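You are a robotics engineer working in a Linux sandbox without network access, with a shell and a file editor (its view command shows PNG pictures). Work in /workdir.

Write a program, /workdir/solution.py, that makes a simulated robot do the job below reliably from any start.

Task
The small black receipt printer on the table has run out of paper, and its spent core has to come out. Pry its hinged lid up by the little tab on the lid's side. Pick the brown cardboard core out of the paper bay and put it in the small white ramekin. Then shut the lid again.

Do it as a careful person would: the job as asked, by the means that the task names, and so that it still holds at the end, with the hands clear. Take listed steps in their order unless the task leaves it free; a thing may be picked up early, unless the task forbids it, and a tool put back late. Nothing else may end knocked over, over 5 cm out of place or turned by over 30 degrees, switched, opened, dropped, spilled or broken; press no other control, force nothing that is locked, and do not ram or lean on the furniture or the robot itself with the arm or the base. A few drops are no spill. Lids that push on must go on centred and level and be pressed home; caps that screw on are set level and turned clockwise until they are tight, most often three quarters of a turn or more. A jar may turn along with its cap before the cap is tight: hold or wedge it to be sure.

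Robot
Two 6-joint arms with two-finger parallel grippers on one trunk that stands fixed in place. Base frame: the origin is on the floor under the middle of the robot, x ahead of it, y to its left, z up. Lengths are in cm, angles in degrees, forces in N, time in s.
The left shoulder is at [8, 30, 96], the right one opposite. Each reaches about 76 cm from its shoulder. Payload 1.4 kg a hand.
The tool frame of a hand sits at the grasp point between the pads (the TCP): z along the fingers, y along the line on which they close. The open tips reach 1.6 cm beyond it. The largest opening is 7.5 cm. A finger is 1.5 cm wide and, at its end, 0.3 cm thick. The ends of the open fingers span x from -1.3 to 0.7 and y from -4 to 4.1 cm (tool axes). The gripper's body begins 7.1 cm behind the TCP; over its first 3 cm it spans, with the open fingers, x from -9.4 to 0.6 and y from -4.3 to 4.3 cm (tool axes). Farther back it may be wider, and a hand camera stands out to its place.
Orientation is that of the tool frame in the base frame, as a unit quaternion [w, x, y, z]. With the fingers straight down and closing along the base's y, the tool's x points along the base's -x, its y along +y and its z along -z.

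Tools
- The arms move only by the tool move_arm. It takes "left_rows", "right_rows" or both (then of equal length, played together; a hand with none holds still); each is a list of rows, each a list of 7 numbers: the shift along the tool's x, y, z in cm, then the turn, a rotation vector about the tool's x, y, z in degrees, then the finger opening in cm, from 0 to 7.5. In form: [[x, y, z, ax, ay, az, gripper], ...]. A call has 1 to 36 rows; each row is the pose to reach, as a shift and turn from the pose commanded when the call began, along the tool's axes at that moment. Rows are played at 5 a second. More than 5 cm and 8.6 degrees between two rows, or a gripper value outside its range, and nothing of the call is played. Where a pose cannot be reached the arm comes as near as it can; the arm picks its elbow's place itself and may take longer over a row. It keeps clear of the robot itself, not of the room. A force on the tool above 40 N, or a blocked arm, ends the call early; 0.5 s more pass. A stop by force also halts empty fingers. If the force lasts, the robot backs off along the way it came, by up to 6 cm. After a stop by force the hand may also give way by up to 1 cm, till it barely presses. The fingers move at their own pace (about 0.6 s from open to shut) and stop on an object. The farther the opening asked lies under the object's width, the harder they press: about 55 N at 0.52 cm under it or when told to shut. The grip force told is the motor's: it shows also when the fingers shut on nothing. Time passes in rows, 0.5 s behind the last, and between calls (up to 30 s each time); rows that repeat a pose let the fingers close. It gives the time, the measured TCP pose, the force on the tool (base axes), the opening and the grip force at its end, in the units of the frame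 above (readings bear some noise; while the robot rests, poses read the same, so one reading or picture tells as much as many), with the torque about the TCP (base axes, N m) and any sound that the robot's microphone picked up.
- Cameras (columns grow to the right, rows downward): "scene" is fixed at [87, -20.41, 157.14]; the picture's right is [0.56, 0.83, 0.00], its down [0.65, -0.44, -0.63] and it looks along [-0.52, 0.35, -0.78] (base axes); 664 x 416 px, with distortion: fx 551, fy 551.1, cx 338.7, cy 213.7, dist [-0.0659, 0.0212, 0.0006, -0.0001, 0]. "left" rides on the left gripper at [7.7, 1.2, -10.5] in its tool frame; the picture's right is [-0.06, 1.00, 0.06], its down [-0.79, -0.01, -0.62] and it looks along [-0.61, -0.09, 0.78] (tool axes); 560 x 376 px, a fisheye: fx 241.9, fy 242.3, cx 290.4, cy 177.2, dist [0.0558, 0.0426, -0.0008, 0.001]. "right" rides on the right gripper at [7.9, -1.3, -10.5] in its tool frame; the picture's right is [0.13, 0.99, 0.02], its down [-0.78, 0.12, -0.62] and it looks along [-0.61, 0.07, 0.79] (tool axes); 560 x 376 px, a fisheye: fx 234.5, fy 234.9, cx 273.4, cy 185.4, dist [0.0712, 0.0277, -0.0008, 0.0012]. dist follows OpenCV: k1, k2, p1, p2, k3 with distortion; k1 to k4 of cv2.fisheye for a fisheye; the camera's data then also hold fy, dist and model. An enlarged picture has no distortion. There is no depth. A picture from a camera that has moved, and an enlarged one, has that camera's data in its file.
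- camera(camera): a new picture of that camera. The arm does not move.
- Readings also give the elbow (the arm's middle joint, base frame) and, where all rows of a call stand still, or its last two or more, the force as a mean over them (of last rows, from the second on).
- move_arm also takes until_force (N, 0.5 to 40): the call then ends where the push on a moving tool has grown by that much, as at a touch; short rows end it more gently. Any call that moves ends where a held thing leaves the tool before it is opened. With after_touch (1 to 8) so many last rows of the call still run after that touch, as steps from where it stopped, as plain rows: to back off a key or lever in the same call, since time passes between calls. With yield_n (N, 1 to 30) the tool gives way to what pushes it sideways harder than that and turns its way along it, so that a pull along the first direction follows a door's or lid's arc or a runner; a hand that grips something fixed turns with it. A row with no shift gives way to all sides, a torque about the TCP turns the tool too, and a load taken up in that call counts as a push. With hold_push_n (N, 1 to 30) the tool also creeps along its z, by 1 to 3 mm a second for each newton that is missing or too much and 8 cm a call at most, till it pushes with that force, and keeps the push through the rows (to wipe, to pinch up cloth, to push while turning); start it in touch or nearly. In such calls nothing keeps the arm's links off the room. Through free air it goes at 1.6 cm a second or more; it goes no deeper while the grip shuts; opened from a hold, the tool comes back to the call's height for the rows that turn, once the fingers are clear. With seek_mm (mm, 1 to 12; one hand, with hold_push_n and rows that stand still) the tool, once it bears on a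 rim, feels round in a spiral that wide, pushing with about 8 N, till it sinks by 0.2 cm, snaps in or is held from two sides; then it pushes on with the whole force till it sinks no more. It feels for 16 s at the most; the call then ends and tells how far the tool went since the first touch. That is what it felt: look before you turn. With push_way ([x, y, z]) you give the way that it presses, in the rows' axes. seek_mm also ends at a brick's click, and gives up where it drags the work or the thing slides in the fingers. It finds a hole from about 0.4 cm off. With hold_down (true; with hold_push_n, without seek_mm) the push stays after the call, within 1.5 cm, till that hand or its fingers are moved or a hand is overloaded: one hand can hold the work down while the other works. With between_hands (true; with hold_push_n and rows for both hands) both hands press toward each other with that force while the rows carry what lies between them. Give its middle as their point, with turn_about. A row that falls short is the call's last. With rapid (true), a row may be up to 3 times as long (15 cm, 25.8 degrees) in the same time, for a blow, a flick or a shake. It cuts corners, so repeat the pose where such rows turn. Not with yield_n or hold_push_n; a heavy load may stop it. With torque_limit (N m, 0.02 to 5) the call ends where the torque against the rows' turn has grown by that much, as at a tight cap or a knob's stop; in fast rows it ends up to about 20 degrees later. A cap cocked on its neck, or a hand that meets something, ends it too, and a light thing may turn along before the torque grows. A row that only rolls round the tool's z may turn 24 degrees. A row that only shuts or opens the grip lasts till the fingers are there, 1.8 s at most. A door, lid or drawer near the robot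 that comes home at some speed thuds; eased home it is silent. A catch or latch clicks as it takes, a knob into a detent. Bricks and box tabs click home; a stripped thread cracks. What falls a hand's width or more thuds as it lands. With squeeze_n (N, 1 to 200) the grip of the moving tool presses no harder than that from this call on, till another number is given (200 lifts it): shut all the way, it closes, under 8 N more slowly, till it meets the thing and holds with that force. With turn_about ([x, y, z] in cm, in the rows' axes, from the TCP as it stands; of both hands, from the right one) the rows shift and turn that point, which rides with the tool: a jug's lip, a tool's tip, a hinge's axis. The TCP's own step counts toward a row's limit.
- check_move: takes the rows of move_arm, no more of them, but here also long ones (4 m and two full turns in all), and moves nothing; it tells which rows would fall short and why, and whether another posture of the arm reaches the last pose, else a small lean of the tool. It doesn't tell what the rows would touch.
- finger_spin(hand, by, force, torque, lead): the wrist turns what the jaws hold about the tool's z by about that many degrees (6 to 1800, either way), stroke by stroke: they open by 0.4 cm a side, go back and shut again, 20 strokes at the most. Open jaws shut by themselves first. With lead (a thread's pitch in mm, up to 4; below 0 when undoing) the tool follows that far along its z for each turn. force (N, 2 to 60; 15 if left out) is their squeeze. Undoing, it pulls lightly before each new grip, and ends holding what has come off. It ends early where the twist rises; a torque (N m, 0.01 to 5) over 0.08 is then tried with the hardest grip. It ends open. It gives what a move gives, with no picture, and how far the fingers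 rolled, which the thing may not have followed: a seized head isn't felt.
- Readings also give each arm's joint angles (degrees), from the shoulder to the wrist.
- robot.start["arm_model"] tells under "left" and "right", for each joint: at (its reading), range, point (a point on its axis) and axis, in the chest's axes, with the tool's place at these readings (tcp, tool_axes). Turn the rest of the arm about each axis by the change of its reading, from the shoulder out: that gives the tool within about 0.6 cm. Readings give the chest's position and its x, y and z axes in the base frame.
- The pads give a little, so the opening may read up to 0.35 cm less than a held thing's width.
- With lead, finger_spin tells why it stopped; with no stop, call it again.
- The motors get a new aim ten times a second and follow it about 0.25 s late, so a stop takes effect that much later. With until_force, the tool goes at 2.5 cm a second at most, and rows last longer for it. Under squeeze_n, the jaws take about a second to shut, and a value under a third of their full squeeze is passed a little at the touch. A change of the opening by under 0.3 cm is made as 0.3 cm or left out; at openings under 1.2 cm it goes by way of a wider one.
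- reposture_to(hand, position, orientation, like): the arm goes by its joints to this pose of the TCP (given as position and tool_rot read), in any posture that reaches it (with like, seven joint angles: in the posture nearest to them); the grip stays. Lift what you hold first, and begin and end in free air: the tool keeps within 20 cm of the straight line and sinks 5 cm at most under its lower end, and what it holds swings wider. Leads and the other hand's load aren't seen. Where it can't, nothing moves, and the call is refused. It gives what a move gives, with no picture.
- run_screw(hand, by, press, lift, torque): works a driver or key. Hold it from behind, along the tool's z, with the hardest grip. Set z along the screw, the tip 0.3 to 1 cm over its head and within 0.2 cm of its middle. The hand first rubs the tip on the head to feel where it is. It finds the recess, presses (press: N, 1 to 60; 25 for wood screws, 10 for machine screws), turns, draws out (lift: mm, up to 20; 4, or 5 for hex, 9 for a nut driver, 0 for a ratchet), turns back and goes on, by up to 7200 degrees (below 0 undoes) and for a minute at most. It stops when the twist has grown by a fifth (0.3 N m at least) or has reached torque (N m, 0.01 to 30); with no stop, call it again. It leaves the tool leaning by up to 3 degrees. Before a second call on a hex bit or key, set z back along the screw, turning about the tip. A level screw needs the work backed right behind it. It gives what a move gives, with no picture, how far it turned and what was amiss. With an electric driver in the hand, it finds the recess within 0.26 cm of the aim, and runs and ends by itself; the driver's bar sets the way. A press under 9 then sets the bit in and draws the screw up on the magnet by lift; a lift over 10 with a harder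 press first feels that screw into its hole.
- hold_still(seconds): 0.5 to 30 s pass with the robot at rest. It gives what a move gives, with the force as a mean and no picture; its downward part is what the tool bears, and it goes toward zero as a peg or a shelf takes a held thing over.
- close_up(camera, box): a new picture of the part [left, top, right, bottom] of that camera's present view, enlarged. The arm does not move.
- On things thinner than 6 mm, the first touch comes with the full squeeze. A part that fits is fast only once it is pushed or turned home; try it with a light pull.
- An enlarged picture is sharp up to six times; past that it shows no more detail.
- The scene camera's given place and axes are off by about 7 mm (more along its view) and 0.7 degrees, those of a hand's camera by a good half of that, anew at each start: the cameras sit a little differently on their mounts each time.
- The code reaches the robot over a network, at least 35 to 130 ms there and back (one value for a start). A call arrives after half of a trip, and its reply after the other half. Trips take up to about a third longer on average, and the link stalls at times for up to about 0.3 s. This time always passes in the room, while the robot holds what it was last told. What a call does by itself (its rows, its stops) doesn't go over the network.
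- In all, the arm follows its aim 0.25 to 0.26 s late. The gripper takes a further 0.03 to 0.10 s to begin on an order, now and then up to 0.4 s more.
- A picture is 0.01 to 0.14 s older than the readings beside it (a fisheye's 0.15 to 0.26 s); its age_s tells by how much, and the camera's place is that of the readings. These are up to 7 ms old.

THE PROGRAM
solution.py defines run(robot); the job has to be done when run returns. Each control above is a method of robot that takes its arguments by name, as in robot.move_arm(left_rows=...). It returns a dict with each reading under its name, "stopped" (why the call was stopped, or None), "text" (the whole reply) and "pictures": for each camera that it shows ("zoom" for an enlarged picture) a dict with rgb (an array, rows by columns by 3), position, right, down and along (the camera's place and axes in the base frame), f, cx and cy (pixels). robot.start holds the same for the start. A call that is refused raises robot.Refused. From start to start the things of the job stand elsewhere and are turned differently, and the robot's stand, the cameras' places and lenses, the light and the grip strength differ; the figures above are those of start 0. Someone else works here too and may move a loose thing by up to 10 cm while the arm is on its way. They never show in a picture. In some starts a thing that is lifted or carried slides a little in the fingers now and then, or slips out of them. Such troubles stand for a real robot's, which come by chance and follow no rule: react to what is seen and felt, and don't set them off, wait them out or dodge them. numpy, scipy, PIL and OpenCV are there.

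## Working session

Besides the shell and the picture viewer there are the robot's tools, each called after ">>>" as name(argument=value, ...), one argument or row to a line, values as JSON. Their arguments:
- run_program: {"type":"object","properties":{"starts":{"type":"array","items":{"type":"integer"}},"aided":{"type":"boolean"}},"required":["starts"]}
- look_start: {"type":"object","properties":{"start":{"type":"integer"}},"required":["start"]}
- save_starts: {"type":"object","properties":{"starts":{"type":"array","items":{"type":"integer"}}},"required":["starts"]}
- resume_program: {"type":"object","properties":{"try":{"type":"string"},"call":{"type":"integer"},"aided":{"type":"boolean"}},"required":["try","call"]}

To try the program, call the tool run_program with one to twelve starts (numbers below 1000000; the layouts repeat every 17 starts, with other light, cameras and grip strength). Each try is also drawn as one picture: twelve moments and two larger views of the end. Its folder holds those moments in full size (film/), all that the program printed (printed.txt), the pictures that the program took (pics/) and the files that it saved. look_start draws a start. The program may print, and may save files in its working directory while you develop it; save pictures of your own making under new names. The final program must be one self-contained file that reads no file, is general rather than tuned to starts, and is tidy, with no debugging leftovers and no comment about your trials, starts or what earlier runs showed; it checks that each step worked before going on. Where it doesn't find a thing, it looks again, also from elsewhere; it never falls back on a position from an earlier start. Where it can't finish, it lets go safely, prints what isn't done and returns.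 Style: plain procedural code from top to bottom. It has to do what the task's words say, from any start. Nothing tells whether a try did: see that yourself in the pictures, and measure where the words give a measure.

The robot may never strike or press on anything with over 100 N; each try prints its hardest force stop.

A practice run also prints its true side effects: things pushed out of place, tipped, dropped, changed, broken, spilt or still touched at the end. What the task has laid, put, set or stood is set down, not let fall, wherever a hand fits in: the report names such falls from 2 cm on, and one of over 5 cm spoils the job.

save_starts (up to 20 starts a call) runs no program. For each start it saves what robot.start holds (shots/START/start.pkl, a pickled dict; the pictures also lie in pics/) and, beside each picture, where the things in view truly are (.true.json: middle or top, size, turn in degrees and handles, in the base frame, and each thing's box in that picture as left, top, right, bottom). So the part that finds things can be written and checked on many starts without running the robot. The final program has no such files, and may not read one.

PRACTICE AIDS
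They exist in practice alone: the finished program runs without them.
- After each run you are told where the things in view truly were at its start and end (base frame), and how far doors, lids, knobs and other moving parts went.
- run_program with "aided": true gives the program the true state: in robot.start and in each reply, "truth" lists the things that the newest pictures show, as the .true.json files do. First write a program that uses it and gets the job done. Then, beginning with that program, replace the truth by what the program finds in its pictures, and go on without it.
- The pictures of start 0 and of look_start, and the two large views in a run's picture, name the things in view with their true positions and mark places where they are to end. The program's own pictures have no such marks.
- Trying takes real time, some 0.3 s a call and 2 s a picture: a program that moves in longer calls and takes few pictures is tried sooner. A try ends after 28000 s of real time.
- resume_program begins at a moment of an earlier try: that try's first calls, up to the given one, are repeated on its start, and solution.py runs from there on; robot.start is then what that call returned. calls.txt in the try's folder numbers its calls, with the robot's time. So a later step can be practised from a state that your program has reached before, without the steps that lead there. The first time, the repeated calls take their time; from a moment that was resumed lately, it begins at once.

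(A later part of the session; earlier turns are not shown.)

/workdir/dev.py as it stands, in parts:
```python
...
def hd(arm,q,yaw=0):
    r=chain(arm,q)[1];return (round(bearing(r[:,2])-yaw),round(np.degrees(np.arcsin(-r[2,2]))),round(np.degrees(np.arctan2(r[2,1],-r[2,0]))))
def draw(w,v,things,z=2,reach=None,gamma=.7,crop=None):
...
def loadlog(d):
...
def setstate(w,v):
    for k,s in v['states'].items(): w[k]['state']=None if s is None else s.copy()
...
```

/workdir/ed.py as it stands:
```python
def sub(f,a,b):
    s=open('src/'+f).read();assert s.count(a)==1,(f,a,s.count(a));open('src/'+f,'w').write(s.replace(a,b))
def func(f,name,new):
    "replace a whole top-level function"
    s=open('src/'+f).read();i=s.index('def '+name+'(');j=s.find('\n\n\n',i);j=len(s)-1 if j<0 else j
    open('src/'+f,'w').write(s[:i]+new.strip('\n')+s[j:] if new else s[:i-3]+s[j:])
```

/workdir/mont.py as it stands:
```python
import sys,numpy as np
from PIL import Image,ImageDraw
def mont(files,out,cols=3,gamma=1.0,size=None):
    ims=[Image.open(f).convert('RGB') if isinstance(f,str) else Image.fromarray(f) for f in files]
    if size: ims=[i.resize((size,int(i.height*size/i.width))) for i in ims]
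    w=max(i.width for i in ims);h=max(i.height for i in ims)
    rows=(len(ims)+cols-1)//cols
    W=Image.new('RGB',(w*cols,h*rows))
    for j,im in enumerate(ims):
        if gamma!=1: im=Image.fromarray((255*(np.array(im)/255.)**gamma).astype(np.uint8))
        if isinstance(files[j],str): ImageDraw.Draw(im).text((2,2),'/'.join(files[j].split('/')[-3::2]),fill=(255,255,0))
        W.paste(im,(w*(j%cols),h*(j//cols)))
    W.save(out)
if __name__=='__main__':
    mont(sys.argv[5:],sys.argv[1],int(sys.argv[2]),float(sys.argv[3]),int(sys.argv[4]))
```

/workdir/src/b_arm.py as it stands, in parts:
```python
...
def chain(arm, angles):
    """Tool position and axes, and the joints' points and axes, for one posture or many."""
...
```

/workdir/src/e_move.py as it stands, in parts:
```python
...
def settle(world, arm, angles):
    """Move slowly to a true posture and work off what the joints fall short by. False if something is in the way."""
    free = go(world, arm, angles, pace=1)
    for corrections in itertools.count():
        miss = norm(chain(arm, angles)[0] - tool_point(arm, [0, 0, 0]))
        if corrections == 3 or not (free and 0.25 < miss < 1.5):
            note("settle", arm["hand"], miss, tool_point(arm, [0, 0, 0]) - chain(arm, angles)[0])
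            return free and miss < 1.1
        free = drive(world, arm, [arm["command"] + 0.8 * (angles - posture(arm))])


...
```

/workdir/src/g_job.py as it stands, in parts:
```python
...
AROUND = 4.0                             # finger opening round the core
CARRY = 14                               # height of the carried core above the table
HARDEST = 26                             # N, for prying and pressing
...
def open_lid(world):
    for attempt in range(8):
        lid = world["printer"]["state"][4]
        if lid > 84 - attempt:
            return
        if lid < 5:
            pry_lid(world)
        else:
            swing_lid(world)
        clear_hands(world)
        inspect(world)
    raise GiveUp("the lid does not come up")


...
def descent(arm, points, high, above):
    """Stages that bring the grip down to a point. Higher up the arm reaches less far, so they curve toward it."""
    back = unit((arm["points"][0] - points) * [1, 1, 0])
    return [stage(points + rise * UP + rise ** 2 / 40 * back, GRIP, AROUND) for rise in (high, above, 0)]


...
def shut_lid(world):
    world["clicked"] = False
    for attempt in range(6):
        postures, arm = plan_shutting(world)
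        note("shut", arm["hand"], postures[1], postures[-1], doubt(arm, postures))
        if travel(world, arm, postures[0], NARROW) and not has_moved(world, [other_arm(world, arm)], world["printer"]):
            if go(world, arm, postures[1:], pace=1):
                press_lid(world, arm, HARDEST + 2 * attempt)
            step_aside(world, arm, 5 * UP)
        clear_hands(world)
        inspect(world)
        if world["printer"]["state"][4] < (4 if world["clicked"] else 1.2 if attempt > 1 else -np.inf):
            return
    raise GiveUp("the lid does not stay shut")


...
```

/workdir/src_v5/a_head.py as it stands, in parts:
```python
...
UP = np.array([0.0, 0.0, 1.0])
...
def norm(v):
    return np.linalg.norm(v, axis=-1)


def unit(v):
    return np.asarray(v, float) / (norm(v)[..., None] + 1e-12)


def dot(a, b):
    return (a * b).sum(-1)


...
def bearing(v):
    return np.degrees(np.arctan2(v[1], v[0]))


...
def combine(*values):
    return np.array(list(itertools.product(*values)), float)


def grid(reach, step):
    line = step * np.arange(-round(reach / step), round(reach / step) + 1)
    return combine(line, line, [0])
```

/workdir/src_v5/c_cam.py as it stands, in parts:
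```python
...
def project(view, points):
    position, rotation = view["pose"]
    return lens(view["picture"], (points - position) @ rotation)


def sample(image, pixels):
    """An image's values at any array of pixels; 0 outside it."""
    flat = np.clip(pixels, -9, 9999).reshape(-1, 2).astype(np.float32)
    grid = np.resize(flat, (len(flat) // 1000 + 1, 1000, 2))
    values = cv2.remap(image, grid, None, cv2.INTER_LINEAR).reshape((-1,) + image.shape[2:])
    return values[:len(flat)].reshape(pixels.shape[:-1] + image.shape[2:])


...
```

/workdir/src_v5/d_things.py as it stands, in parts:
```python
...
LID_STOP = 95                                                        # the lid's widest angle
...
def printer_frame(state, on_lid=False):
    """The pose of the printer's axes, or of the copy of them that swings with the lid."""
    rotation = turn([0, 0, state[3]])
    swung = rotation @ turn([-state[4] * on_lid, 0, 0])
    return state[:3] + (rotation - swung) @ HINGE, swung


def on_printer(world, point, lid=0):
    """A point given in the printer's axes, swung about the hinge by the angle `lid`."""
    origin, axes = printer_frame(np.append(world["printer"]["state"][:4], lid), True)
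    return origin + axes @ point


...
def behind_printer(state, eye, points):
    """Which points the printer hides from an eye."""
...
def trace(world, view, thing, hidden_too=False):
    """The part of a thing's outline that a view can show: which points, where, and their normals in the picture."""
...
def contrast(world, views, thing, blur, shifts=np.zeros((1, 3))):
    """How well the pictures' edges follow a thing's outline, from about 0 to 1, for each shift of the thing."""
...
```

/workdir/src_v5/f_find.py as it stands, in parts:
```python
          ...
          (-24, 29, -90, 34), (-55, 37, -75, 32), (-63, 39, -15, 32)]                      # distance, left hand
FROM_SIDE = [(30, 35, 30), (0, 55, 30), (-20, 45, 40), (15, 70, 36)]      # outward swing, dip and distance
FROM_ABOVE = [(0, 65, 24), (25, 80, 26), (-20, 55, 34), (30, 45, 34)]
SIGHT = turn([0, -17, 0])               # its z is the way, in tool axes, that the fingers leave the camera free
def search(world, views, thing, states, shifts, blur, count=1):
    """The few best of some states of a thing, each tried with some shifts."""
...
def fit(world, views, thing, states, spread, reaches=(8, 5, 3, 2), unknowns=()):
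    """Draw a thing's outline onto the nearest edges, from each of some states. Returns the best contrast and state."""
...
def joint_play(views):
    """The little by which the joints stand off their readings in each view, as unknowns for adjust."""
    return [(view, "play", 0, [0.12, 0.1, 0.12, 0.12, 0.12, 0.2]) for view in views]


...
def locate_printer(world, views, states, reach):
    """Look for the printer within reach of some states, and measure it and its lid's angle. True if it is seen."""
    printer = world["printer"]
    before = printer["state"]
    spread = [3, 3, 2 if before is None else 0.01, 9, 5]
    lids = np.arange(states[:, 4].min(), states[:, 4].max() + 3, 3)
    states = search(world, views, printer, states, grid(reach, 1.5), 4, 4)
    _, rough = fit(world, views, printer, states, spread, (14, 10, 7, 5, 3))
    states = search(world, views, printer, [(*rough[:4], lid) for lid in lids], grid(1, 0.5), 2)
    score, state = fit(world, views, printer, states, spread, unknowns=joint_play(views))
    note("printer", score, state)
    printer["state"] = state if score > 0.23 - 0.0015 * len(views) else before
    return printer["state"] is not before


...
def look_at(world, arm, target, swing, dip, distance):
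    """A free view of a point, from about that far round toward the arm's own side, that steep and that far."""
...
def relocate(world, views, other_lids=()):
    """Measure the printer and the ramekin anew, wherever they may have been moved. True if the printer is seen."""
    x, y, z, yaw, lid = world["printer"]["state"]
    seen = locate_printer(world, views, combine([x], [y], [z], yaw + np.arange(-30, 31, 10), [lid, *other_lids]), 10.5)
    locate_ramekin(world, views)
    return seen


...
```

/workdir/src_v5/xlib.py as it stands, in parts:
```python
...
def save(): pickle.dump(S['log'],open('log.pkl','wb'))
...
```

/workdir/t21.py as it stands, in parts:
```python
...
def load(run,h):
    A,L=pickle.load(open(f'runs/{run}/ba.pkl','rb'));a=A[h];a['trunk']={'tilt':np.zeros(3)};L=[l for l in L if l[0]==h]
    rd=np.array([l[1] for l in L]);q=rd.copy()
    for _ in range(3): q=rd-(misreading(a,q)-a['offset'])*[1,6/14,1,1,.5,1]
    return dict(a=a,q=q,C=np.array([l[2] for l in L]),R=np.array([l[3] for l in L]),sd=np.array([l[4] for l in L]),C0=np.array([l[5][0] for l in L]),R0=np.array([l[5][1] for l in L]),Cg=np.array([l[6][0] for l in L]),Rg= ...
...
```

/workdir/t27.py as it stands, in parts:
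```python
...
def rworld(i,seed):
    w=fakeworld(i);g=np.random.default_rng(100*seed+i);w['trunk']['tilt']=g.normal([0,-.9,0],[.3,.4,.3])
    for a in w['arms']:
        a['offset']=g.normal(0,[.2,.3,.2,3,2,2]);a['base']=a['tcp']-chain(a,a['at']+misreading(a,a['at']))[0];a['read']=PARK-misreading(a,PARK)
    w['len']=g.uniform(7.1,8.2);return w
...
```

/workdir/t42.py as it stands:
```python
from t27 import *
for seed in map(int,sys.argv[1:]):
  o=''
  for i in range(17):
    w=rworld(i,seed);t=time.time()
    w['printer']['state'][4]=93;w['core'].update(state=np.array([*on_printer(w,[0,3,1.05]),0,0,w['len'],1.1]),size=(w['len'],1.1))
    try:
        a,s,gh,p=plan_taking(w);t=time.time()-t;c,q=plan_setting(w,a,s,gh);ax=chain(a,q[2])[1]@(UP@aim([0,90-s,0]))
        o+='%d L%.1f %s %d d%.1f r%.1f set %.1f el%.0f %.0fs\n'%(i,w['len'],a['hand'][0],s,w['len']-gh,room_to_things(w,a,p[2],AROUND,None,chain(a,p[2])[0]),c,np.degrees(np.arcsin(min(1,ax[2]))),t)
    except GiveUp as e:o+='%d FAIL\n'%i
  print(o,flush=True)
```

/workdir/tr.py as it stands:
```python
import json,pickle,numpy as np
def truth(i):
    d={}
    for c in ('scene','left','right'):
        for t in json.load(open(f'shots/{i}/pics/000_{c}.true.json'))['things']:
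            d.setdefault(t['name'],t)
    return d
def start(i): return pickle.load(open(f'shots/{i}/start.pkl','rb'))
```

View /workdir/v/m.png

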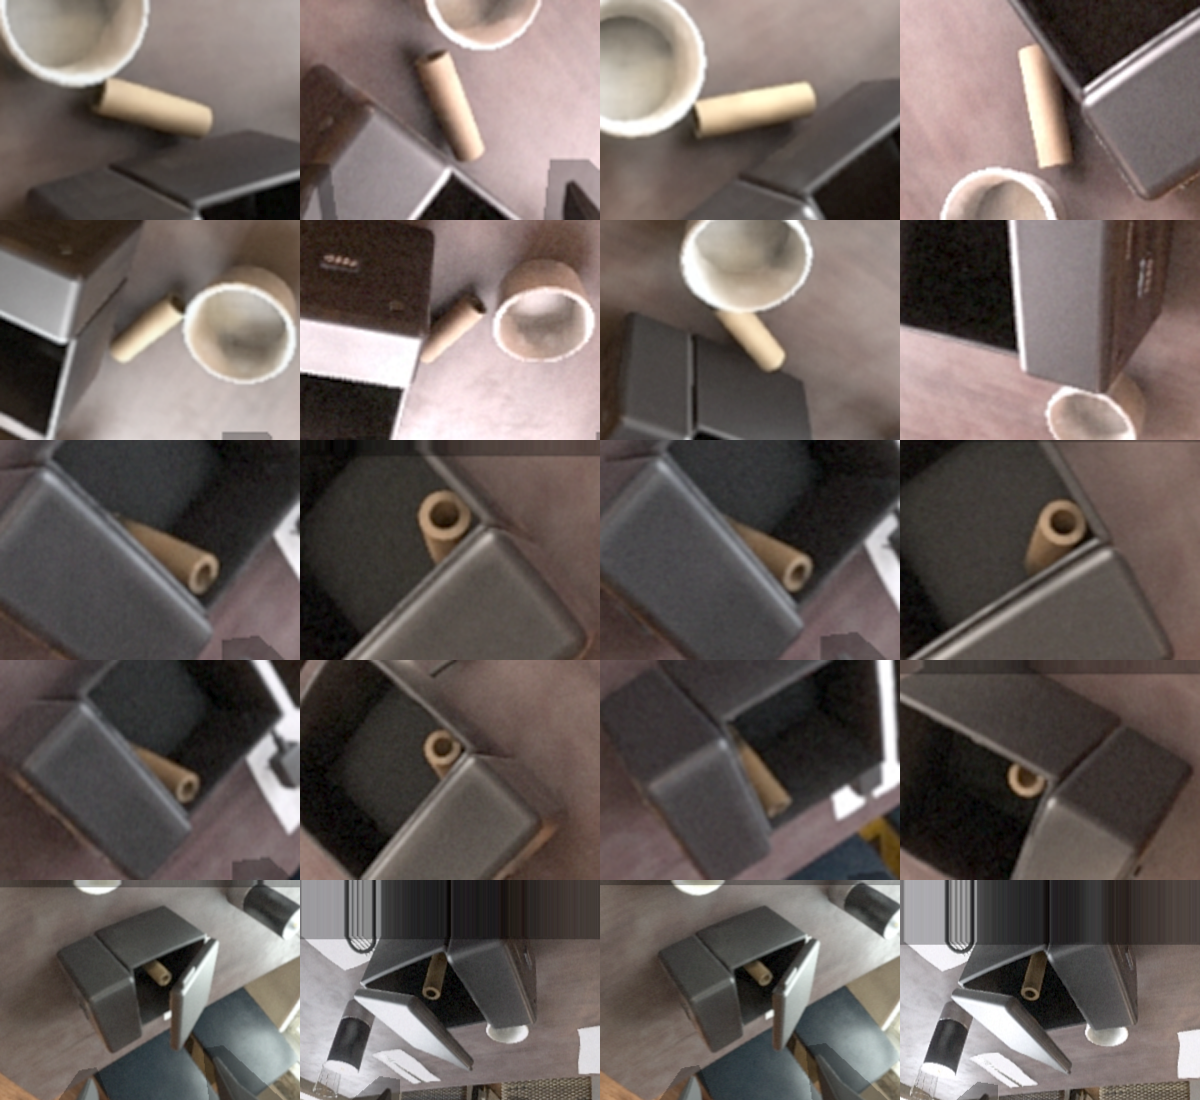

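```bash
cd /workdir && export OMP_NUM_THREADS=1 OPENBLAS_NUM_THREADS=1 && cat > t44.py <<'E'
from dev import *
w,V=loadlog('025_start403');P=w['printer']
for i in (18,26):
    vs=V[i:i+2];setstate(w,vs[0]);s=P['state'].copy();print(s)
    for blur in (4,2,1):
        o=[]
        for lid in range(0,46,3): P['state']=np.append(s[:4],lid);o.append(contrast(w,vs,P,blur,grid(1,.5)).max())
        print(blur,np.array(o))
    x,y,z,yaw,lid=s
    st=search(w,vs,P,combine([x],[y],[z],yaw+np.arange(-30,31,10),[lid,*np.linspace(0,95,6)]),grid(10.5,1.5),4,4);print(np.array(st))
    for a in st: print(fit(w,vs,P,[a],[3,3,.01,9,5],(14,10,7,5,3)))
E
python3 t44.py
```

```text
[ 56.82 -11.67  75.98 -94.44   0.23]
4 [0.29 0.27 0.2  0.16 0.14 0.18 0.19 0.25 0.3  0.3  0.28 0.28 0.24 0.26 0.26 0.23]
2 [0.34 0.27 0.2  0.16 0.18 0.21 0.22 0.26 0.33 0.34 0.28 0.3  0.24 0.23 0.21 0.18]
1 [0.29 0.24 0.18 0.16 0.18 0.2  0.21 0.26 0.29 0.34 0.24 0.24 0.2  0.2  0.18 0.15]
[[ 56.82 -11.67  75.98 -94.44   0.23]
 [ 56.82 -11.67  75.98 -94.44   0.  ]
 [ 56.82 -11.67  75.98 -94.44  38.  ]
 [ 62.82 -11.67  75.98 -74.44  19.  ]]
(np.float64(0.3186843015943984), array([ 56.95, -11.64,  75.98, -95.22,  -0.68]))
(np.float64(0.3184181620603047), array([ 56.95, -11.64,  75.98, -95.22,  -0.52]))
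(np.float64(0.24235770921775857), array([ 56.85, -11.56,  75.98, -94.66,  33.78]))
(np.float64(0.13547246974614188), array([ 63.12, -11.57,  75.98, -76.82,  14.77]))
[ 57.12 -11.65  75.98 -94.33   0.62]
4 [0.3  0.28 0.21 0.17 0.17 0.16 0.18 0.22 0.29 0.3  0.29 0.3  0.27 0.25 0.27 0.25]
2 [0.34 0.29 0.25 0.21 0.2  0.21 0.24 0.26 0.32 0.37 0.32 0.3  0.27 0.24 0.22 0.2 ]
1 [0.27 0.25 0.22 0.2  0.19 0.22 0.23 0.26 0.29 0.36 0.31 0.25 0.26 0.22 0.2  0.19]
[[ 57.12 -11.65  75.98 -94.33   0.62]
 [ 57.12 -11.65  75.98 -94.33   0.  ]
 [ 57.12 -11.65  75.98 -94.33  38.  ]
 [ 55.62 -11.65  75.98 -84.33  38.  ]]
(np.float64(0.2712698247872276), array([ 57.2 , -11.64,  75.98, -94.63,  -2.98]))
(np.float64(0.2986411181345817), array([ 57.19, -11.65,  75.98, -94.68,  -2.72]))
(np.float64(0.2663649107808268), array([ 56.87, -11.62,  75.98, -94.44,  35.24]))
(np.float64(0.25700932179466257), array([ 56.82, -11.55,  75.98, -93.97,  30.53]))
```

```bash
cd /workdir && export OMP_NUM_THREADS=1 OPENBLAS_NUM_THREADS=1 && cat > t45.py <<'E'
from dev import *
import re
def cases(pat):
    for d in sorted(glob.glob('runs/'+pat)):
        w,V=loadlog(d[5:]);N=open(d+'/notes.txt').read().split('\n')
        for k,l in enumerate(N):
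            m=re.search(r' v(\d+) cpu *\d+ printer',l)
            if m and int(m[1])>16 and not any(' core [' in x for x in N[k+1:k+3]):
                vs=V[int(m[1])-2:int(m[1])];setstate(w,vs[0]);yield d[-3:],int(m[1]),w,vs,vs[1]['true']['receipt printer lid']['now']
if __name__=='__main__':
  for n,i,w,vs,true in cases(sys.argv[1]):
    P=w['printer'];t=vs[1]['true']['receipt printer'];s=P['state'].copy();s[4]=true
    if norm(s[:2]-t['centre'][:2])>.8: s[:2]=t['centre'][:2];s[3]=t['yaw']
    sc,s=fit(w,vs,P,[s],[3,3,.01,9,5],(5,3,2))
    L=np.arange(0,96,2.);o=[]
    for lid in L: P['state']=np.append(s[:4],lid);o.append(contrast(w,vs,P,1.5,grid(.5,.5)).max())
    o=np.array(o);far=(abs(L-true)>10)&(L>8)
    print(n,i,'true %.0f fit %.0f %.2f | shut %.2f true %.2f other %.2f@%d'%(true,s[4],sc,o[0],o[abs(L-true)<5].max(),o[far].max(),L[far][o[far].argmax()]),flush=True)
E
python3 t45.py '02[01]_*' > o1.txt & python3 t45.py '02[45]_*' > o2.txt; wait; python3 - <<'E'
import re,numpy as np
A=np.array([[float(x) for x in re.findall(r'-?\d+\.?\d*',l)] for l in open('/workdir/o1.txt').readlines()+open('/workdir/o2.txt').readlines()]);np.set_printoptions(precision=2,suppress=True,linewidth=200)
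s=A[:,2]<3;print('shut: other/shut',np.sort(A[s,7]/A[s,5]));m=(A[:,2]>3)&(A[:,2]<75)
print('half: true/shut',np.sort(A[m,6]/A[m,5]),'true/other',np.sort(A[m,6]/A[m,7]));print(A[m][np.argsort(A[m,6]/A[m,5])[:6]]);m=A[:,2]>75
print('open: true/shut',np.sort(A[m,6]/A[m,5]),'true/other',np.sort(A[m,6]/A[m,7]));print(np.sort(A[:,4]))
E
```

```text
shut: other/shut [0.47 0.47 0.48 0.48 0.48 0.49 0.5  0.5  0.5  0.5  0.52 0.53 0.54 0.54 0.54 0.55 0.56 0.57 0.57 0.58 0.58 0.58 0.59 0.59 0.59 0.6  0.6  0.61 0.61 0.62 0.67 0.72 0.73 0.76 0.81 0.81 0.82 0.83 0.83
 0.84 0.86 0.87 0.97]
half: true/shut [1.1  1.13 1.14 1.28 1.28 1.28 1.3  1.31 1.35 1.35 1.37 1.37 1.37 1.38 1.38 1.39 1.4  1.4  1.41 1.41 1.41 1.41 1.41 1.44 1.46 1.46 1.47 1.48 1.5  1.52 1.52 1.52 1.55 1.57 1.59 1.62 1.62 1.63 1.63
 1.64 1.69 1.7  1.7  1.71 1.79 2.05] true/other [1.08 1.11 1.13 1.13 1.13 1.13 1.14 1.14 1.14 1.15 1.15 1.16 1.17 1.17 1.17 1.18 1.19 1.19 1.19 1.19 1.19 1.21 1.23 1.24 1.27 1.28 1.29 1.31 1.32 1.32 1.33 1.34 1.34 1.34 1.4  1.41 1.41 1.41 1.45
 1.45 1.45 1.48 1.48 1.5  1.52 1.62]
[[403.    20.    28.    27.     0.35   0.31   0.34   0.21  16.  ]
 [403.    28.    29.    28.     0.36   0.31   0.35   0.23  18.  ]
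 [403.    24.    28.    27.     0.3    0.29   0.33   0.22  40.  ]
 [316.    20.    38.    38.     0.39   0.29   0.37   0.29  48.  ]
 [411.    24.    47.    46.     0.31   0.25   0.32   0.26  36.  ]
 [407.    20.    43.    42.     0.41   0.32   0.41   0.29  54.  ]]
open: true/shut [1.16 1.16 1.17 1.23 1.24 1.24 1.25 1.28 1.28 1.28 1.3  1.31 1.32 1.33 1.34 1.35 1.36 1.37 1.38 1.38 1.38 1.38 1.38 1.39 1.39 1.39 1.39 1.4  1.4  1.41 1.42 1.42 1.42 1.43 1.44 1.47 1.47 1.48 1.48
 1.48 1.48 1.48 1.52 1.52] true/other [1.03 1.03 1.03 1.06 1.06 1.06 1.08 1.08 1.09 1.11 1.11 1.11 1.11 1.11 1.11 1.12 1.14 1.14 1.14 1.14 1.15 1.15 1.16 1.16 1.16 1.17 1.17 1.17 1.17 1.2  1.2  1.21 1.21 1.21 1.21 1.21 1.22 1.22 1.23
 1.24 1.25 1.28 1.28 1.32]
[0.23 0.28 0.28 0.28 0.28 0.29 0.29 0.3  0.3  0.31 0.31 0.31 0.31 0.31 0.31 0.32 0.32 0.32 0.32 0.33 0.33 0.33 0.34 0.34 0.34 0.35 0.35 0.36 0.36 0.36 0.37 0.37 0.37 0.37 0.37 0.37 0.38 0.38 0.38
 0.38 0.38 0.38 0.38 0.39 0.39 0.39 0.39 0.39 0.39 0.39 0.39 0.39 0.4  0.4  0.4  0.4  0.4  0.4  0.4  0.4  0.4  0.4  0.4  0.4  0.41 0.41 0.41 0.41 0.41 0.41 0.41 0.41 0.42 0.42 0.42 0.42 0.42 0.42
 0.42 0.42 0.42 0.42 0.43 0.43 0.43 0.43 0.44 0.44 0.44 0.45 0.45 0.45 0.45 0.45 0.45 0.46 0.46 0.46 0.46 0.46 0.46 0.46 0.46 0.47 0.47 0.47 0.47 0.47 0.47 0.47 0.47 0.47 0.47 0.48 0.48 0.48 0.48
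 0.48 0.48 0.48 0.48 0.48 0.49 0.49 0.49 0.49 0.49 0.49 0.5  0.5  0.51 0.52 0.52]
```

```bash
cd /workdir && export OMP_NUM_THREADS=1 OPENBLAS_NUM_THREADS=1 && cat > t46.py <<'E'
from t45 import *
# raw sums: body, lid, rim, plain faces
def parts(w,vs,blur):
    P=w['printer'];contrast(w,vs,P,blur);S=np.zeros((4,2));s=P['state'];o,ax=printer_frame(s)
    for v in vs:
        eye=v['pose'][0];ch,pts,n=trace(w,v,P);x,y,c=sample(v[(blur,P['tint'])],project(v,pts)).T
        a,b=x*n[:,0]+y*n[:,1],x*n[:,1]-y*n[:,0];val=np.maximum(-a,.8*a)-abs(b);lid=ch>=144
        S[0]+=val[~lid].sum(),(.5+c/2)[~lid].sum();S[1]+=val[lid].sum(),(.5+c/2)[lid].sum()
        C=np.array([[-5.8,-2.7,10.15],[-5.8,8.55,10.15],[5.8,8.55,10.15],[5.8,-2.7,10.15]]);p=np.linspace(C[:-1],C[1:],8)[1:-1];al=np.broadcast_to(unit(C[1:]-C[:-1]),p.shape).reshape(-1,3)@ax.T;p=p.reshape(-1,3)@ax.T+o
        ok=~behind_printer(s,eye,p+.02*UP)
        if ok.any():
            p,al=p[ok],al[ok];u=project(v,p);t=unit(project(v,p+.01*al)-u);out=project(v,p+.01*np.cross(UP,al))-u;n=unit(out-t*dot(t,out)[:,None])
            x,y,c=sample(v[(blur,P['tint'])],u).T;a,b=x*n[:,0]+y*n[:,1],x*n[:,1]-y*n[:,0];S[2]+=(np.maximum(-a,.8*a)-abs(b)).sum(),(.5+c/2).sum()
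        o2,a2=printer_frame(s,True);e=(eye-o2)@a2
        if abs(e[2]-11)>.25*norm(e):
            p=combine(np.linspace(-4.5,4.5,7),np.linspace(-1,7.3,7),[11.8 if e[2]>11 else 10.2])@a2.T+o2;x,y,c=sample(v[(blur,P['tint'])],project(v,p)).T;S[3]+=np.hypot(x,y).sum(),c.sum()
    return S
R=[]
for n,i,w,vs,true in cases(sys.argv[1]):
    P=w['printer'];t=vs[1]['true']['receipt printer'];s=P['state'].copy();s[4]=true
    if norm(s[:2]-t['centre'][:2])>.8: s[:2]=t['centre'][:2];s[3]=t['yaw']
    sc,s=fit(w,vs,P,[s],[3,3,.01,9,5],(5,3,2),joint_play(vs));o=[]
    for lid in range(0,96): P['state']=np.append(s[:4],lid);o.append(parts(w,vs,1))
    R.append((n,i,true,np.array(o)))
pickle.dump(R,open(sys.argv[2],'wb'))
E
python3 t46.py '02[01]_*' /tmp/a.pkl & python3 t46.py '02[45]_*' /tmp/b.pkl; wait; cat > t47.py <<'E'
import pickle,numpy as np
np.set_printoptions(precision=2,suppress=True,linewidth=200)
R=pickle.load(open('/tmp/a.pkl','rb'))+pickle.load(open('/tmp/b.pkl','rb'));L=np.arange(96)
F={'now':lambda S:(S[:,0,0]+S[:,1,0])/(19+S[:,0,1]+S[:,1,1]),'rim':lambda S:S[:,:3,0].sum(1)/(19+S[:,:3,1].sum(1)),'sum':lambda S:S[:,:2,0].sum(1)/200,'sumrim':lambda S:(S[:,:3,0].sum(1)-.15*S[:,:3,1].sum(1))/200,
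'plain':lambda S:(S[:,0,0]+S[:,1,0]-1*(S[:,3,0]-.25*S[:,3,1]))/(19+S[:,0,1]+S[:,1,1])}
for k,f in F.items():
    M=[]
    for n,i,t,S in R: s=f(S);M.append((s[abs(L-t)<5].max()-s[abs(L-t)>12].max(),t,int(n),L[abs(L-t)>12][s[abs(L-t)>12].argmax()]))
    M=np.array(sorted(M));print(k)
    for m in (M[:,1]<3,(M[:,1]>3)&(M[:,1]<75),M[:,1]>75): print('   med %.2f'%np.median(M[m,0]),' '.join('%.3f(%d:%d>%d)'%(a,n,t,b) for a,t,n,b in M[m][:7]))
E
python3 t47.py
```

```text
now
   med 0.20 0.042(313:0>13) 0.058(211:0>13) 0.072(306:0>13) 0.074(211:0>13) 0.078(402:0>15) 0.079(411:0>18) 0.089(119:0>13)
   med 0.10 0.072(311:53>40) 0.072(211:40>9) 0.078(407:43>0) 0.080(209:53>41) 0.083(298:52>40) 0.084(202:53>41) 0.085(206:52>40)
   med 0.08 0.016(313:90>78) 0.030(204:91>79) 0.035(119:91>79) 0.039(211:91>78) 0.041(411:91>79) 0.046(207:89>77) 0.046(119:91>79)
rim
   med 0.21 0.041(313:0>13) 0.053(211:0>13) 0.076(211:0>13) 0.078(306:0>13) 0.081(411:0>18) 0.087(402:0>15) 0.093(119:0>13)
   med 0.10 0.065(311:53>40) 0.068(209:53>41) 0.073(404:54>67) 0.074(202:53>41) 0.074(103:55>43) 0.074(204:62>49) 0.075(298:52>40)
   med 0.07 0.014(313:90>78) 0.026(204:91>79) 0.030(119:91>79) 0.033(211:91>78) 0.035(411:91>79) 0.039(207:89>77) 0.040(119:91>79)
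sum
   med 0.19 0.035(313:0>13) 0.056(211:0>13) 0.064(211:0>13) 0.068(411:0>18) 0.071(309:0>67) 0.077(306:0>13) 0.079(402:0>15)
   med 0.12 0.073(311:53>40) 0.081(117:54>42) 0.084(209:53>41) 0.089(298:52>40) 0.090(202:53>41) 0.091(406:52>40) 0.091(211:40>9)
   med 0.07 0.017(313:90>78) 0.034(204:91>79) 0.035(119:91>79) 0.041(211:91>78) 0.047(119:91>79) 0.050(207:89>77) 0.051(205:93>81)
sumrim
   med 0.20 0.037(313:0>13) 0.049(211:0>13) 0.070(211:0>13) 0.077(411:0>18) 0.079(306:0>13) 0.085(402:0>15) 0.098(119:0>17)
   med 0.13 0.082(311:53>40) 0.084(209:53>41) 0.086(117:54>42) 0.093(103:55>43) 0.093(202:53>41) 0.097(298:52>40) 0.097(404:54>67)
   med 0.08 0.017(313:90>78) 0.034(204:91>79) 0.036(119:91>79) 0.040(211:91>78) 0.048(119:91>79) 0.049(411:91>79) 0.050(207:89>77)
plain
   med 0.24 0.075(313:0>13) 0.097(211:0>13) 0.112(211:0>13) 0.123(306:0>13) 0.135(402:0>13) 0.135(411:0>18) 0.136(105:0>13)
   med 0.11 0.054(103:55>43) 0.058(405:56>41) 0.067(117:54>42) 0.068(307:54>42) 0.068(206:52>40) 0.069(311:53>40) 0.079(208:52>40)
   med 0.11 0.022(204:91>79) 0.034(119:91>79) 0.037(119:91>79) 0.041(207:89>77) 0.044(105:90>78) 0.045(411:91>79) 0.052(402:91>79)
```

```bash
cd /workdir && export OMP_NUM_THREADS=1 OPENBLAS_NUM_THREADS=1 && cat > t48.py <<'E'
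from t45 import *
R=[]
for n,i,w,vs,true in cases(sys.argv[1]):
    t=vs[1]['true']['receipt printer'];x,y,z,yaw,lid=w['printer']['state'];t0=time.time()
    g=globals();g['locate_ramekin']=lambda *a:0;ok=relocate(w,vs,np.linspace(0,LID_STOP,int(sys.argv[3])));s=w['printer']['state']
    R.append((int(n),i,true,s[4]-true,norm(s[:2]-t['centre'][:2]),s[3]-t['yaw'],contrast(w,vs,w['printer'],1)[0],ok,time.time()-t0))
np.save(sys.argv[2],R)
E
cat > t48.sh <<'E'
python3 t48.py '02[01]_*' /tmp/a.npy $1 & python3 t48.py '02[4-9]_*' /tmp/b.npy $1; wait
python3 - <<'P'
import numpy as np
np.set_printoptions(precision=2,suppress=True,linewidth=200);A=np.vstack([np.load('/tmp/a.npy'),np.load('/tmp/b.npy')]);print(len(A),'mean abs',abs(A[:,3:]).mean(0));print(A[(abs(A[:,3])>3)|(A[:,4]>.6)|(A[:,6]<.28)])
P
E
sh t48.sh 6; python3 - <<'E'
from ed import *
sub('f_find.py','''    _, rough = fit(world, views, printer, states, spread, (14, 10, 7, 5, 3))
    states = search(world, views, printer, [(*rough[:4], lid) for lid in lids], grid(1, 0.5), 2)
    score, state = fit(world, views, printer, states, spread, unknowns=joint_play(views))
''','''    score, state = fit(world, views, printer, states, spread, (14, 10, 7, 5, 3))
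    for blur, count in ((2, 4), (1, 1)):
        states = search(world, views, printer, [(*state[:4], lid) for lid in lids], grid(blur - 1, 0.5), blur, count)
        score, state = fit(world, views, printer, states, spread, unknowns=joint_play(views))
''')
sub('f_find.py','states[:, 4].max() + 3, 3)','states[:, 4].max() + 1.5, 2)')
E
sh t48.sh 9
```

```text
133 mean abs [1.45 0.18 0.41 0.43 1.   1.25]
[[103.    20.    55.1   -5.22   0.06  -0.11   0.43   1.     1.  ]
 [119.    23.    91.8   -4.83   0.19   0.23   0.38   1.     1.34]
 [119.    36.    -0.     0.47   0.49  -0.1    0.28   1.     1.46]
 [204.    23.    91.5   -6.5    0.26   0.56   0.4    1.     1.45]
 [211.    23.    91.1   -4.29   0.13  -0.54   0.34   1.     1.25]
 [211.    37.    -0.     6.13   0.05  -3.01   0.29   1.     0.93]
 [309.    23.    90.8   -7.07   0.16   0.06   0.36   1.     1.36]
 [313.    23.    90.6   -8.17   0.11  -0.61   0.37   1.     1.25]
 [403.    20.    27.5  -27.07   0.1    0.19   0.29   1.     0.93]
 [403.    24.    28.   -27.38   0.32   0.67   0.3    1.     0.9 ]
 [411.    27.    91.3   -7.06   0.3    0.03   0.41   1.     1.35]]
133 mean abs [0.86 0.17 0.41 0.44 1.   1.7 ]
[[119.    23.    91.8   -4.8    0.19   0.23   0.38   1.     1.95]
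 [119.    33.    91.8   -5.02   0.21   0.59   0.43   1.     1.95]
 [211.    37.    -0.     6.02   0.1   -2.02   0.29   1.     1.84]
 [313.    23.    90.6   -8.17   0.11  -0.59   0.37   1.     1.42]
 [313.    33.    -0.     6.7    0.25  -1.61   0.32   1.     1.66]]
```

```bash
cd /workdir && export OMP_NUM_THREADS=1 OPENBLAS_NUM_THREADS=1 && cat > t49.py <<'E'
from dev import *
ims=[]
for d,i in (('021_start211',37),('024_start313',23),('020_start119',23)):
    w,V=loadlog(d);vs=V[i-2:i];setstate(w,vs[0]);P=w['printer'];P['state'][4]=vs[1]['true']['receipt printer lid']['now']
    print(fit(w,vs,P,[P['state']],[3,3,.01,9,.01],(5,3,2),joint_play(vs)))
    ims+=[draw(w,v,[P],2,3,.7,(560,460)) for v in vs]
mont(ims,'v/m.png',2)
E
python3 t49.py
```

```text
(np.float64(0.30020129446563854), array([  56.57,   -6.52,   74.47, -130.5 ,    0.  ]))
(np.float64(0.3668716782676918), array([  56.55,   -6.51,   74.49, -130.57,   90.6 ]))
(np.float64(0.3832604743430815), array([ 61.23,  -1.94,  74.66, -50.68,  91.8 ]))
```

View /workdir/v/m.png

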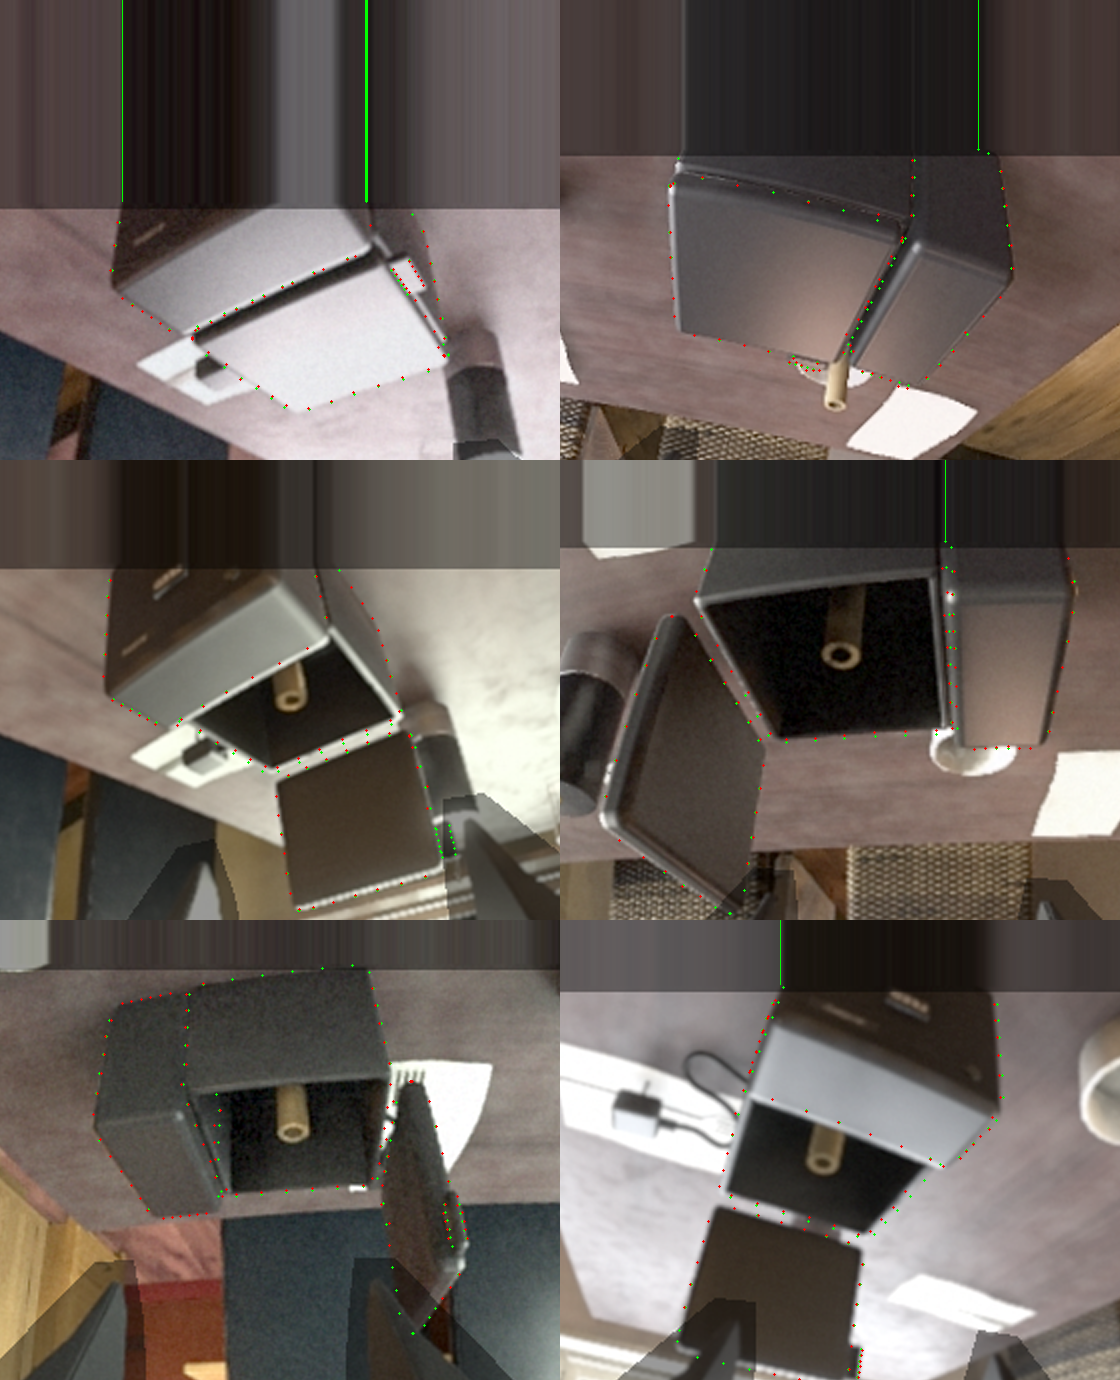

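```bash
cd /workdir && export OMP_NUM_THREADS=1 OPENBLAS_NUM_THREADS=1 && cat > t50.py <<'E'
from t27 import *
w,L=pickle.load(open('runs/025_start402/log.pkl','rb'))
print(w['right']['range'],w['right']['offset'])
for x in w['DR']:
    if 79<=x[0]<=86 or 92<=x[0]<=101: print(x[0],x[1],x[2][0],x[3],x[4]-x[3])
g=globals()
for dist in (30,37):
  o=''
  for i in (0,1,3,5,7,9,15):
    w=rworld(i,0);w['printer']['state'][4]=93;g['look']=g['park']=lambda *a:0
    for arm in w['arms']:
        Q=[];g['travel']=lambda w,a,q,*r:Q.append(q);look_at(w,arm,on_printer(w,[-3,0,13]),30,35,dist)
        r=chain(arm,Q[0])[1]@SIGHT;o+=' %d%s(%d,%d,%d)'%(i,arm['hand'][0],bearing(r[:,2])-w['printer']['state'][3],np.degrees(np.arcsin(-r[2,2])).round(),hd(arm,Q[0])[2])
  print(dist,o)
E
python3 t50.py
```

```text
[[-147.  -87.   24.  -87.   10. -117.]
 [ 172.  117.  174.   87.  170.  117.]] [ 0.17 -0.04  0.15  2.21  2.31  4.  ]
79 151.9 r [ -5.17 -12.32  99.66  57.56  87.68  -4.  ] [-0.13  0.02  0.14 -0.06 -0.08 -0.3 ]
80 159.1 r [ 24.54  47.26  50.69  34.84  77.71 -13.72] [-0.04  0.74 -1.49  0.66  0.19  0.42]
81 160.9 r [ 24.66  55.69  46.15  30.75  77.64 -13.87] [-0.16 -0.09 -1.15  1.35  0.26  0.57]
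82 161.7 r [ 24.75  55.32  47.38  29.9   77.53 -14.16] [-0.15  0.38 -2.38  1.9   0.37  0.36]
83 162.4 r [ 24.77  54.87  48.62  29.29  77.42 -14.06] [-0.07  1.03 -0.12  0.71  0.48  0.26]
84 163.6 r [ 24.77  54.87  48.62  29.29  77.42 -14.06] [-0.07  1.03 -0.12  0.71  0.48  0.26]
85 165.2 r [ 24.51  46.71  51.09  35.14  77.66 -13.77] [-0.01  0.59  0.21 -0.54  0.24 -0.03]
86 168.8 r [ -5.17 -12.32  99.66  57.56  87.68  -4.  ] [ 0.27  0.32 -0.26 -0.36  0.12  0.  ]
92 185.9 r [ -5.17 -12.32  99.66  57.56  87.68  -4.  ] [ 0.17  0.42 -0.56  0.04  0.22 -0.4 ]
93 196.4 r [ 24.97  48.58  47.76  36.36  80.15 -12.06] [ 0.03 -0.48  0.44 -0.26  0.35  0.36]
94 198.2 r [ 25.03  57.12  42.91  32.48  79.95 -12.22] [-0.03 -1.22  1.49 -0.08  0.45  0.52]
96 199.1 r [ 25.35  54.7   47.2   30.3   80.32 -11.94] [-0.25  0.9   0.6   0.4   0.18  0.24]
97 201.7 r [ 25.38  64.94  49.1   19.21  80.28 -11.89] [-0.08 -1.34  0.6   0.09  0.12  0.09]
98 202.5 r [ 25.4   65.57  48.31  19.37  80.27 -11.89] [-0.2  -1.47  0.79 -0.37  0.13  0.09]
99 205.7 r [ 25.4   65.57  48.31  19.37  80.27 -11.89] [-0.2  -0.87  0.09 -0.17  0.03 -0.01]
100 208.4 r [ 25.22  46.75  51.45  34.63  80.3  -11.89] [-0.02  1.35 -0.85  0.07 -0.    0.09]
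101 214.5 r [ 45.2  41.5  60.7  33.6 101.3  10.8] [0. 0. 0. 0. 0. 0.]Traceback (most recent call last):
  File "/workdir/t50.py", line 12, in <module>
    Q=[];g['travel']=lambda w,a,q,*r:Q.append(q);look_at(w,arm,on_printer(w,[-3,0,13]),30,35,dist)
                                                 ~~~~~~~^^^^^^^^^^^^^^^^^^^^^^^^^^^^^^^^^^^^^^^^^^
  File "/workdir/src/f_find.py", line 130, in look_at
    travel(world, arm, postures[0], WIDE)
    ~~~~~~^^^^^^^^^^^^^^^^^^^^^^^^^^^^^^^
  File "/workdir/src/e_move.py", line 165, in travel
    arrived = go(world, arm, max(routes, key=first)[1][1:], gap=gap, pace=pace, dwell=1)
  File "/workdir/src/e_move.py", line 139, in go
    return drive(world, arm, postures - misreading(arm, postures) + lead, **options)
  File "/workdir/src/e_move.py", line 111, in drive
    p, r = chain(arm, np.linspace(last, command, 9))[:2]
                      ~~~~~~~~~~~^^^^^^^^^^^^^^^^^^
    delta = np.subtract(stop, start, dtype=type(dt))
TypeError: unsupported operand type(s) for -: 'float' and 'NoneType'
```

```bash
cd /workdir && export OMP_NUM_THREADS=1 OPENBLAS_NUM_THREADS=1 && cat > t51.py <<'E'
from dev import *
n=0
for d in sorted(glob.glob('runs/%s*'%sys.argv[1])):
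    w,L=pickle.load(open(f'{d}/log.pkl','rb'));DR=w['DR']
    for a,b,t in w['ST']:
        arm=w[DR[a][2]];r=chain(arm,t)[1];e=np.array([(chain(arm,x[4])[0]-chain(arm,t)[0])@r for x in DR[a:b]]);n+=1
        if norm(e).max()>.42: print(d[-3:],arm['hand'][0],'gap%.0f'%DR[a][5],' '.join('(%.1f %.1f %.1f)'%tuple(x) for x in e),(DR[a][4]-t).round(1))
print(n)
E
python3 t51.py '02[45]'
```

```text
300 r gap4 (0.1 -0.3 -0.1) (-0.3 -0.2 0.0) (1.0 0.2 0.7) (0.1 0.1 0.3) [-0.3  0.2 -0.6  0.6 -0.1  0. ]
306 l gap4 (-0.1 0.0 -0.3) (-0.3 0.1 0.1) (0.5 0.1 0.4) (0.2 0.0 0.2) [-0.  -0.3 -0.1  0.4  0.2  0.1]
306 l gap4 (-0.3 0.1 -0.3) (0.5 0.0 0.2) (0.2 -0.0 0.2) [-0.1 -0.9  1.  -0.6  0.1 -0.1]
306 l gap2 (0.1 -0.1 -0.3) (0.5 -0.4 0.3) (-0.0 0.2 0.0) [-0.2 -0.8  0.8 -0.4  0.4  0.1]
308 r gap4 (-0.0 -0.1 -0.3) (0.4 -0.1 0.2) (-0.0 0.0 0.2) [-0.1 -0.7  0.7 -0.2 -0.   0.1]
309 l gap7 (-0.1 0.4 -0.1) (0.0 0.3 -0.0) (0.0 0.3 -0.0) (0.0 0.1 -0.0) [-0.1  0.3  0.2 -0.1 -0.   0.2]
309 r gap2 (-0.1 -0.2 -0.2) (-0.3 0.1 -0.0) (0.3 0.1 0.4) (0.5 0.2 0.4) [-0.2 -0.2 -0.3  0.8 -0.1 -0.3]
311 l gap4 (-0.7 -0.2 -0.4) (-0.7 -0.2 -0.2) (-0.6 -0.1 -0.1) (-0.7 -0.1 -0.1) [ 0.1 -1.   0.9 -1.2  0.1  0.1]
313 l gap7 (-0.0 0.4 -0.1) (0.1 0.3 0.0) (-0.0 0.2 -0.0) [-0.1  0.2  0.1  0.3 -0.2  0. ]
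316 l gap4 (-0.6 -0.1 -0.5) (-0.3 -0.1 0.1) (-0.4 -0.1 0.0) (-0.3 -0.2 0.0) [-0.  -1.4  1.6 -1.3  0.   0.3]
400 r gap4 (0.1 -0.1 -0.3) (-0.3 -0.2 -0.0) (0.3 0.2 0.4) (0.0 0.0 0.0) [-0.3  0.2 -0.7  0.9 -0.1 -0.1]
401 l gap4 (-0.4 -0.0 -0.2) (-0.2 -0.0 -0.1) [-0.  -0.2 -0.3 -0.   0.1 -0. ]
401 l gap4 (-0.6 -0.3 -0.2) (-0.6 -0.4 -0.0) (-0.6 -0.2 0.0) (-0.6 -0.3 -0.0) [ 0.1 -0.  -0.8 -0.1  0.1  0.1]
402 r gap4 (-0.3 -0.2 -0.2) (-0.3 -0.1 -0.0) (1.6 0.2 1.0) [-0.1  0.5 -1.5  1.   0.1  0.4]
403 r gap4 (0.1 0.0 -0.2) (0.5 -0.1 0.2) (0.2 0.0 0.1) [ 0.1 -0.7  1.  -0.4 -0.   0.1]
404 r gap4 (-0.3 -0.1 -0.6) (0.1 -0.1 0.1) [-0.1 -1.1  0.8 -0.4  0.1  0.1]
406 l gap4 (-0.3 0.1 -0.3) (-0.0 0.2 -0.0) [-0.1 -0.7  0.4  0.1 -0.1 -0.2]
407 r gap4 (-0.3 -0.2 -0.5) (0.0 -0.1 0.1) [-0.1 -1.   0.8 -0.7  0.1  0.2]
409 r gap4 (-0.5 0.0 -0.5) (-0.5 0.1 -0.3) (-0.4 0.1 -0.3) (-0.5 0.0 -0.3) [ 0.  -1.   0.5 -0.6  0.1 -0.4]
411 l gap8 (-0.1 0.5 -0.1) (-0.1 0.3 -0.1) (0.0 0.3 -0.0) (0.0 0.2 -0.0) [-0.1  0.4  0.1 -0.1  0.   0.1]
171
```

```bash
cd /workdir && export OMP_NUM_THREADS=1 OPENBLAS_NUM_THREADS=1 && python3 - <<'E'
from ed import *
sub('e_move.py','0.25 < miss < 1.5','0.4 < miss < 1.5')
sub('f_find.py','FROM_SIDE = [(30, 35, 30), (0, 55, 30), (-20, 45, 40), (15, 70, 36)]','FROM_SIDE = [(30, 35, 36), (0, 55, 32), (-20, 45, 42), (15, 70, 36)]')
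sub('g_job.py','if lid < 5:','if lid < 10:')
sub('g_job.py','(4 if world["clicked"]','(10 if world["clicked"]')
sub('g_job.py','CARRY = 14 ','CARRY = 13 ')
sub('g_job.py','rise ** 2 / 40 * back','rise ** 2 / 40 * back * float(os.environ["K"])')
E
K=0 python3 t42.py 0 > o1.txt & K=0.4 python3 t42.py 0 > o2.txt; wait; K=1 python3 t42.py 0 > o3.txt; paste o1.txt o2.txt o3.txt
```

```text
0 L7.3 l 45 d1.8 r0.7 set -0.0 el90 4s	0 L7.3 l 45 d1.8 r1.2 set -0.0 el90 3s	0 L7.3 l 40 d2.8 r1.0 set -0.0 el90 1s
1 L7.6 r 45 d1.8 r0.4 set 2.3 el85 13s	1 L7.6 r 45 d1.8 r0.4 set 1.0 el85 7s	1 L7.6 r 40 d2.3 r0.4 set 1.1 el85 5s
2 L7.8 r 40 d2.3 r0.6 set 0.0 el90 1s	2 L7.8 r 35 d2.8 r0.7 set 0.3 el90 1s	2 L7.8 r 35 d2.8 r0.7 set -0.0 el90 1s
3 L8.2 r 49 d2.3 r0.9 set 1.2 el85 5s	3 L8.2 r 45 d2.8 r0.8 set 1.2 el85 4s	3 L8.2 r 49 d2.3 r0.9 set 0.0 el90 2s
4 L7.5 r 35 d2.8 r0.4 set -0.0 el90 1s	4 L7.5 r 35 d2.3 r0.8 set -0.0 el90 1s	4 L7.5 r 28 d2.8 r1.1 set -0.0 el90 0s
5 L8.0 r 49 d1.2 r0.7 set 4.1 el70 6s	5 L8.0 l 49 d1.2 r0.4 set -0.0 el90 6s	5 L8.0 l 45 d1.8 r0.5 set -0.0 el90 4s
6 L7.3 r 40 d1.8 r0.6 set 0.3 el90 3s	6 L7.3 r 35 d2.3 r0.7 set 0.2 el90 2s	6 L7.3 r 28 d2.8 r1.0 set 1.0 el90 2s
7 L7.7 l 49 d1.2 r0.5 set -0.0 el90 15s	7 L7.7 l 45 d1.8 r0.5 set -0.0 el90 8s	7 L7.7 l 40 d2.3 r0.5 set -0.0 el90 5s
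8 L7.6 r 45 d1.8 r0.5 set 1.7 el85 7s	8 L7.6 r 45 d1.8 r0.5 set 1.1 el85 7s	8 L7.6 r 45 d1.8 r0.5 set 0.7 el90 5s
9 L8.0 r 49 d1.8 r0.6 set 2.8 el80 12s	9 L8.0 r 49 d1.8 r0.6 set 2.5 el80 11s	9 L8.0 r 49 d1.8 r0.6 set 1.3 el85 7s
10 L8.1 l 49 d1.8 r0.3 set -0.0 el90 6s	10 L8.1 l 45 d1.8 r0.6 set -0.0 el90 6s	10 L8.1 l 40 d2.8 r0.3 set -0.0 el90 4s
11 L8.0 l 49 d2.3 r0.7 set -0.0 el90 1s	11 L8.0 l 45 d2.8 r0.9 set -0.0 el90 0s	11 L8.0 l 40 d2.8 r1.4 set -0.0 el90 0s
12 L7.6 r 45 d1.8 r0.4 set 1.4 el85 5s	12 L7.6 r 45 d1.8 r0.4 set 0.9 el90 6s	12 L7.6 r 45 d1.8 r0.4 set 0.5 el90 4s
13 L7.5 r 35 d2.3 r0.8 set 0.0 el90 1s	13 L7.5 r 35 d2.3 r0.9 set -0.0 el90 1s	13 L7.5 r 28 d2.8 r0.9 set -0.0 el90 1s
14 L7.7 r 40 d2.3 r0.5 set 0.1 el90 2s	14 L7.7 r 35 d2.8 r0.6 set 0.3 el90 1s	14 L7.7 r 35 d2.8 r0.6 set 0.0 el90 1s
15 L7.4 r 40 d2.3 r0.3 set 1.4 el85 5s	15 L7.4 r 40 d2.3 r0.3 set 1.0 el85 6s	15 L7.4 r 40 d2.3 r0.3 set 0.0 el90 2s
16 L7.3 r 28 d2.8 r1.0 set 0.0 el90 0s	16 L7.3 r 28 d2.8 r1.0 set -0.0 el90 1s	16 L7.3 r 28 d2.8 r1.0 set -0.0 el90 1s
		
```

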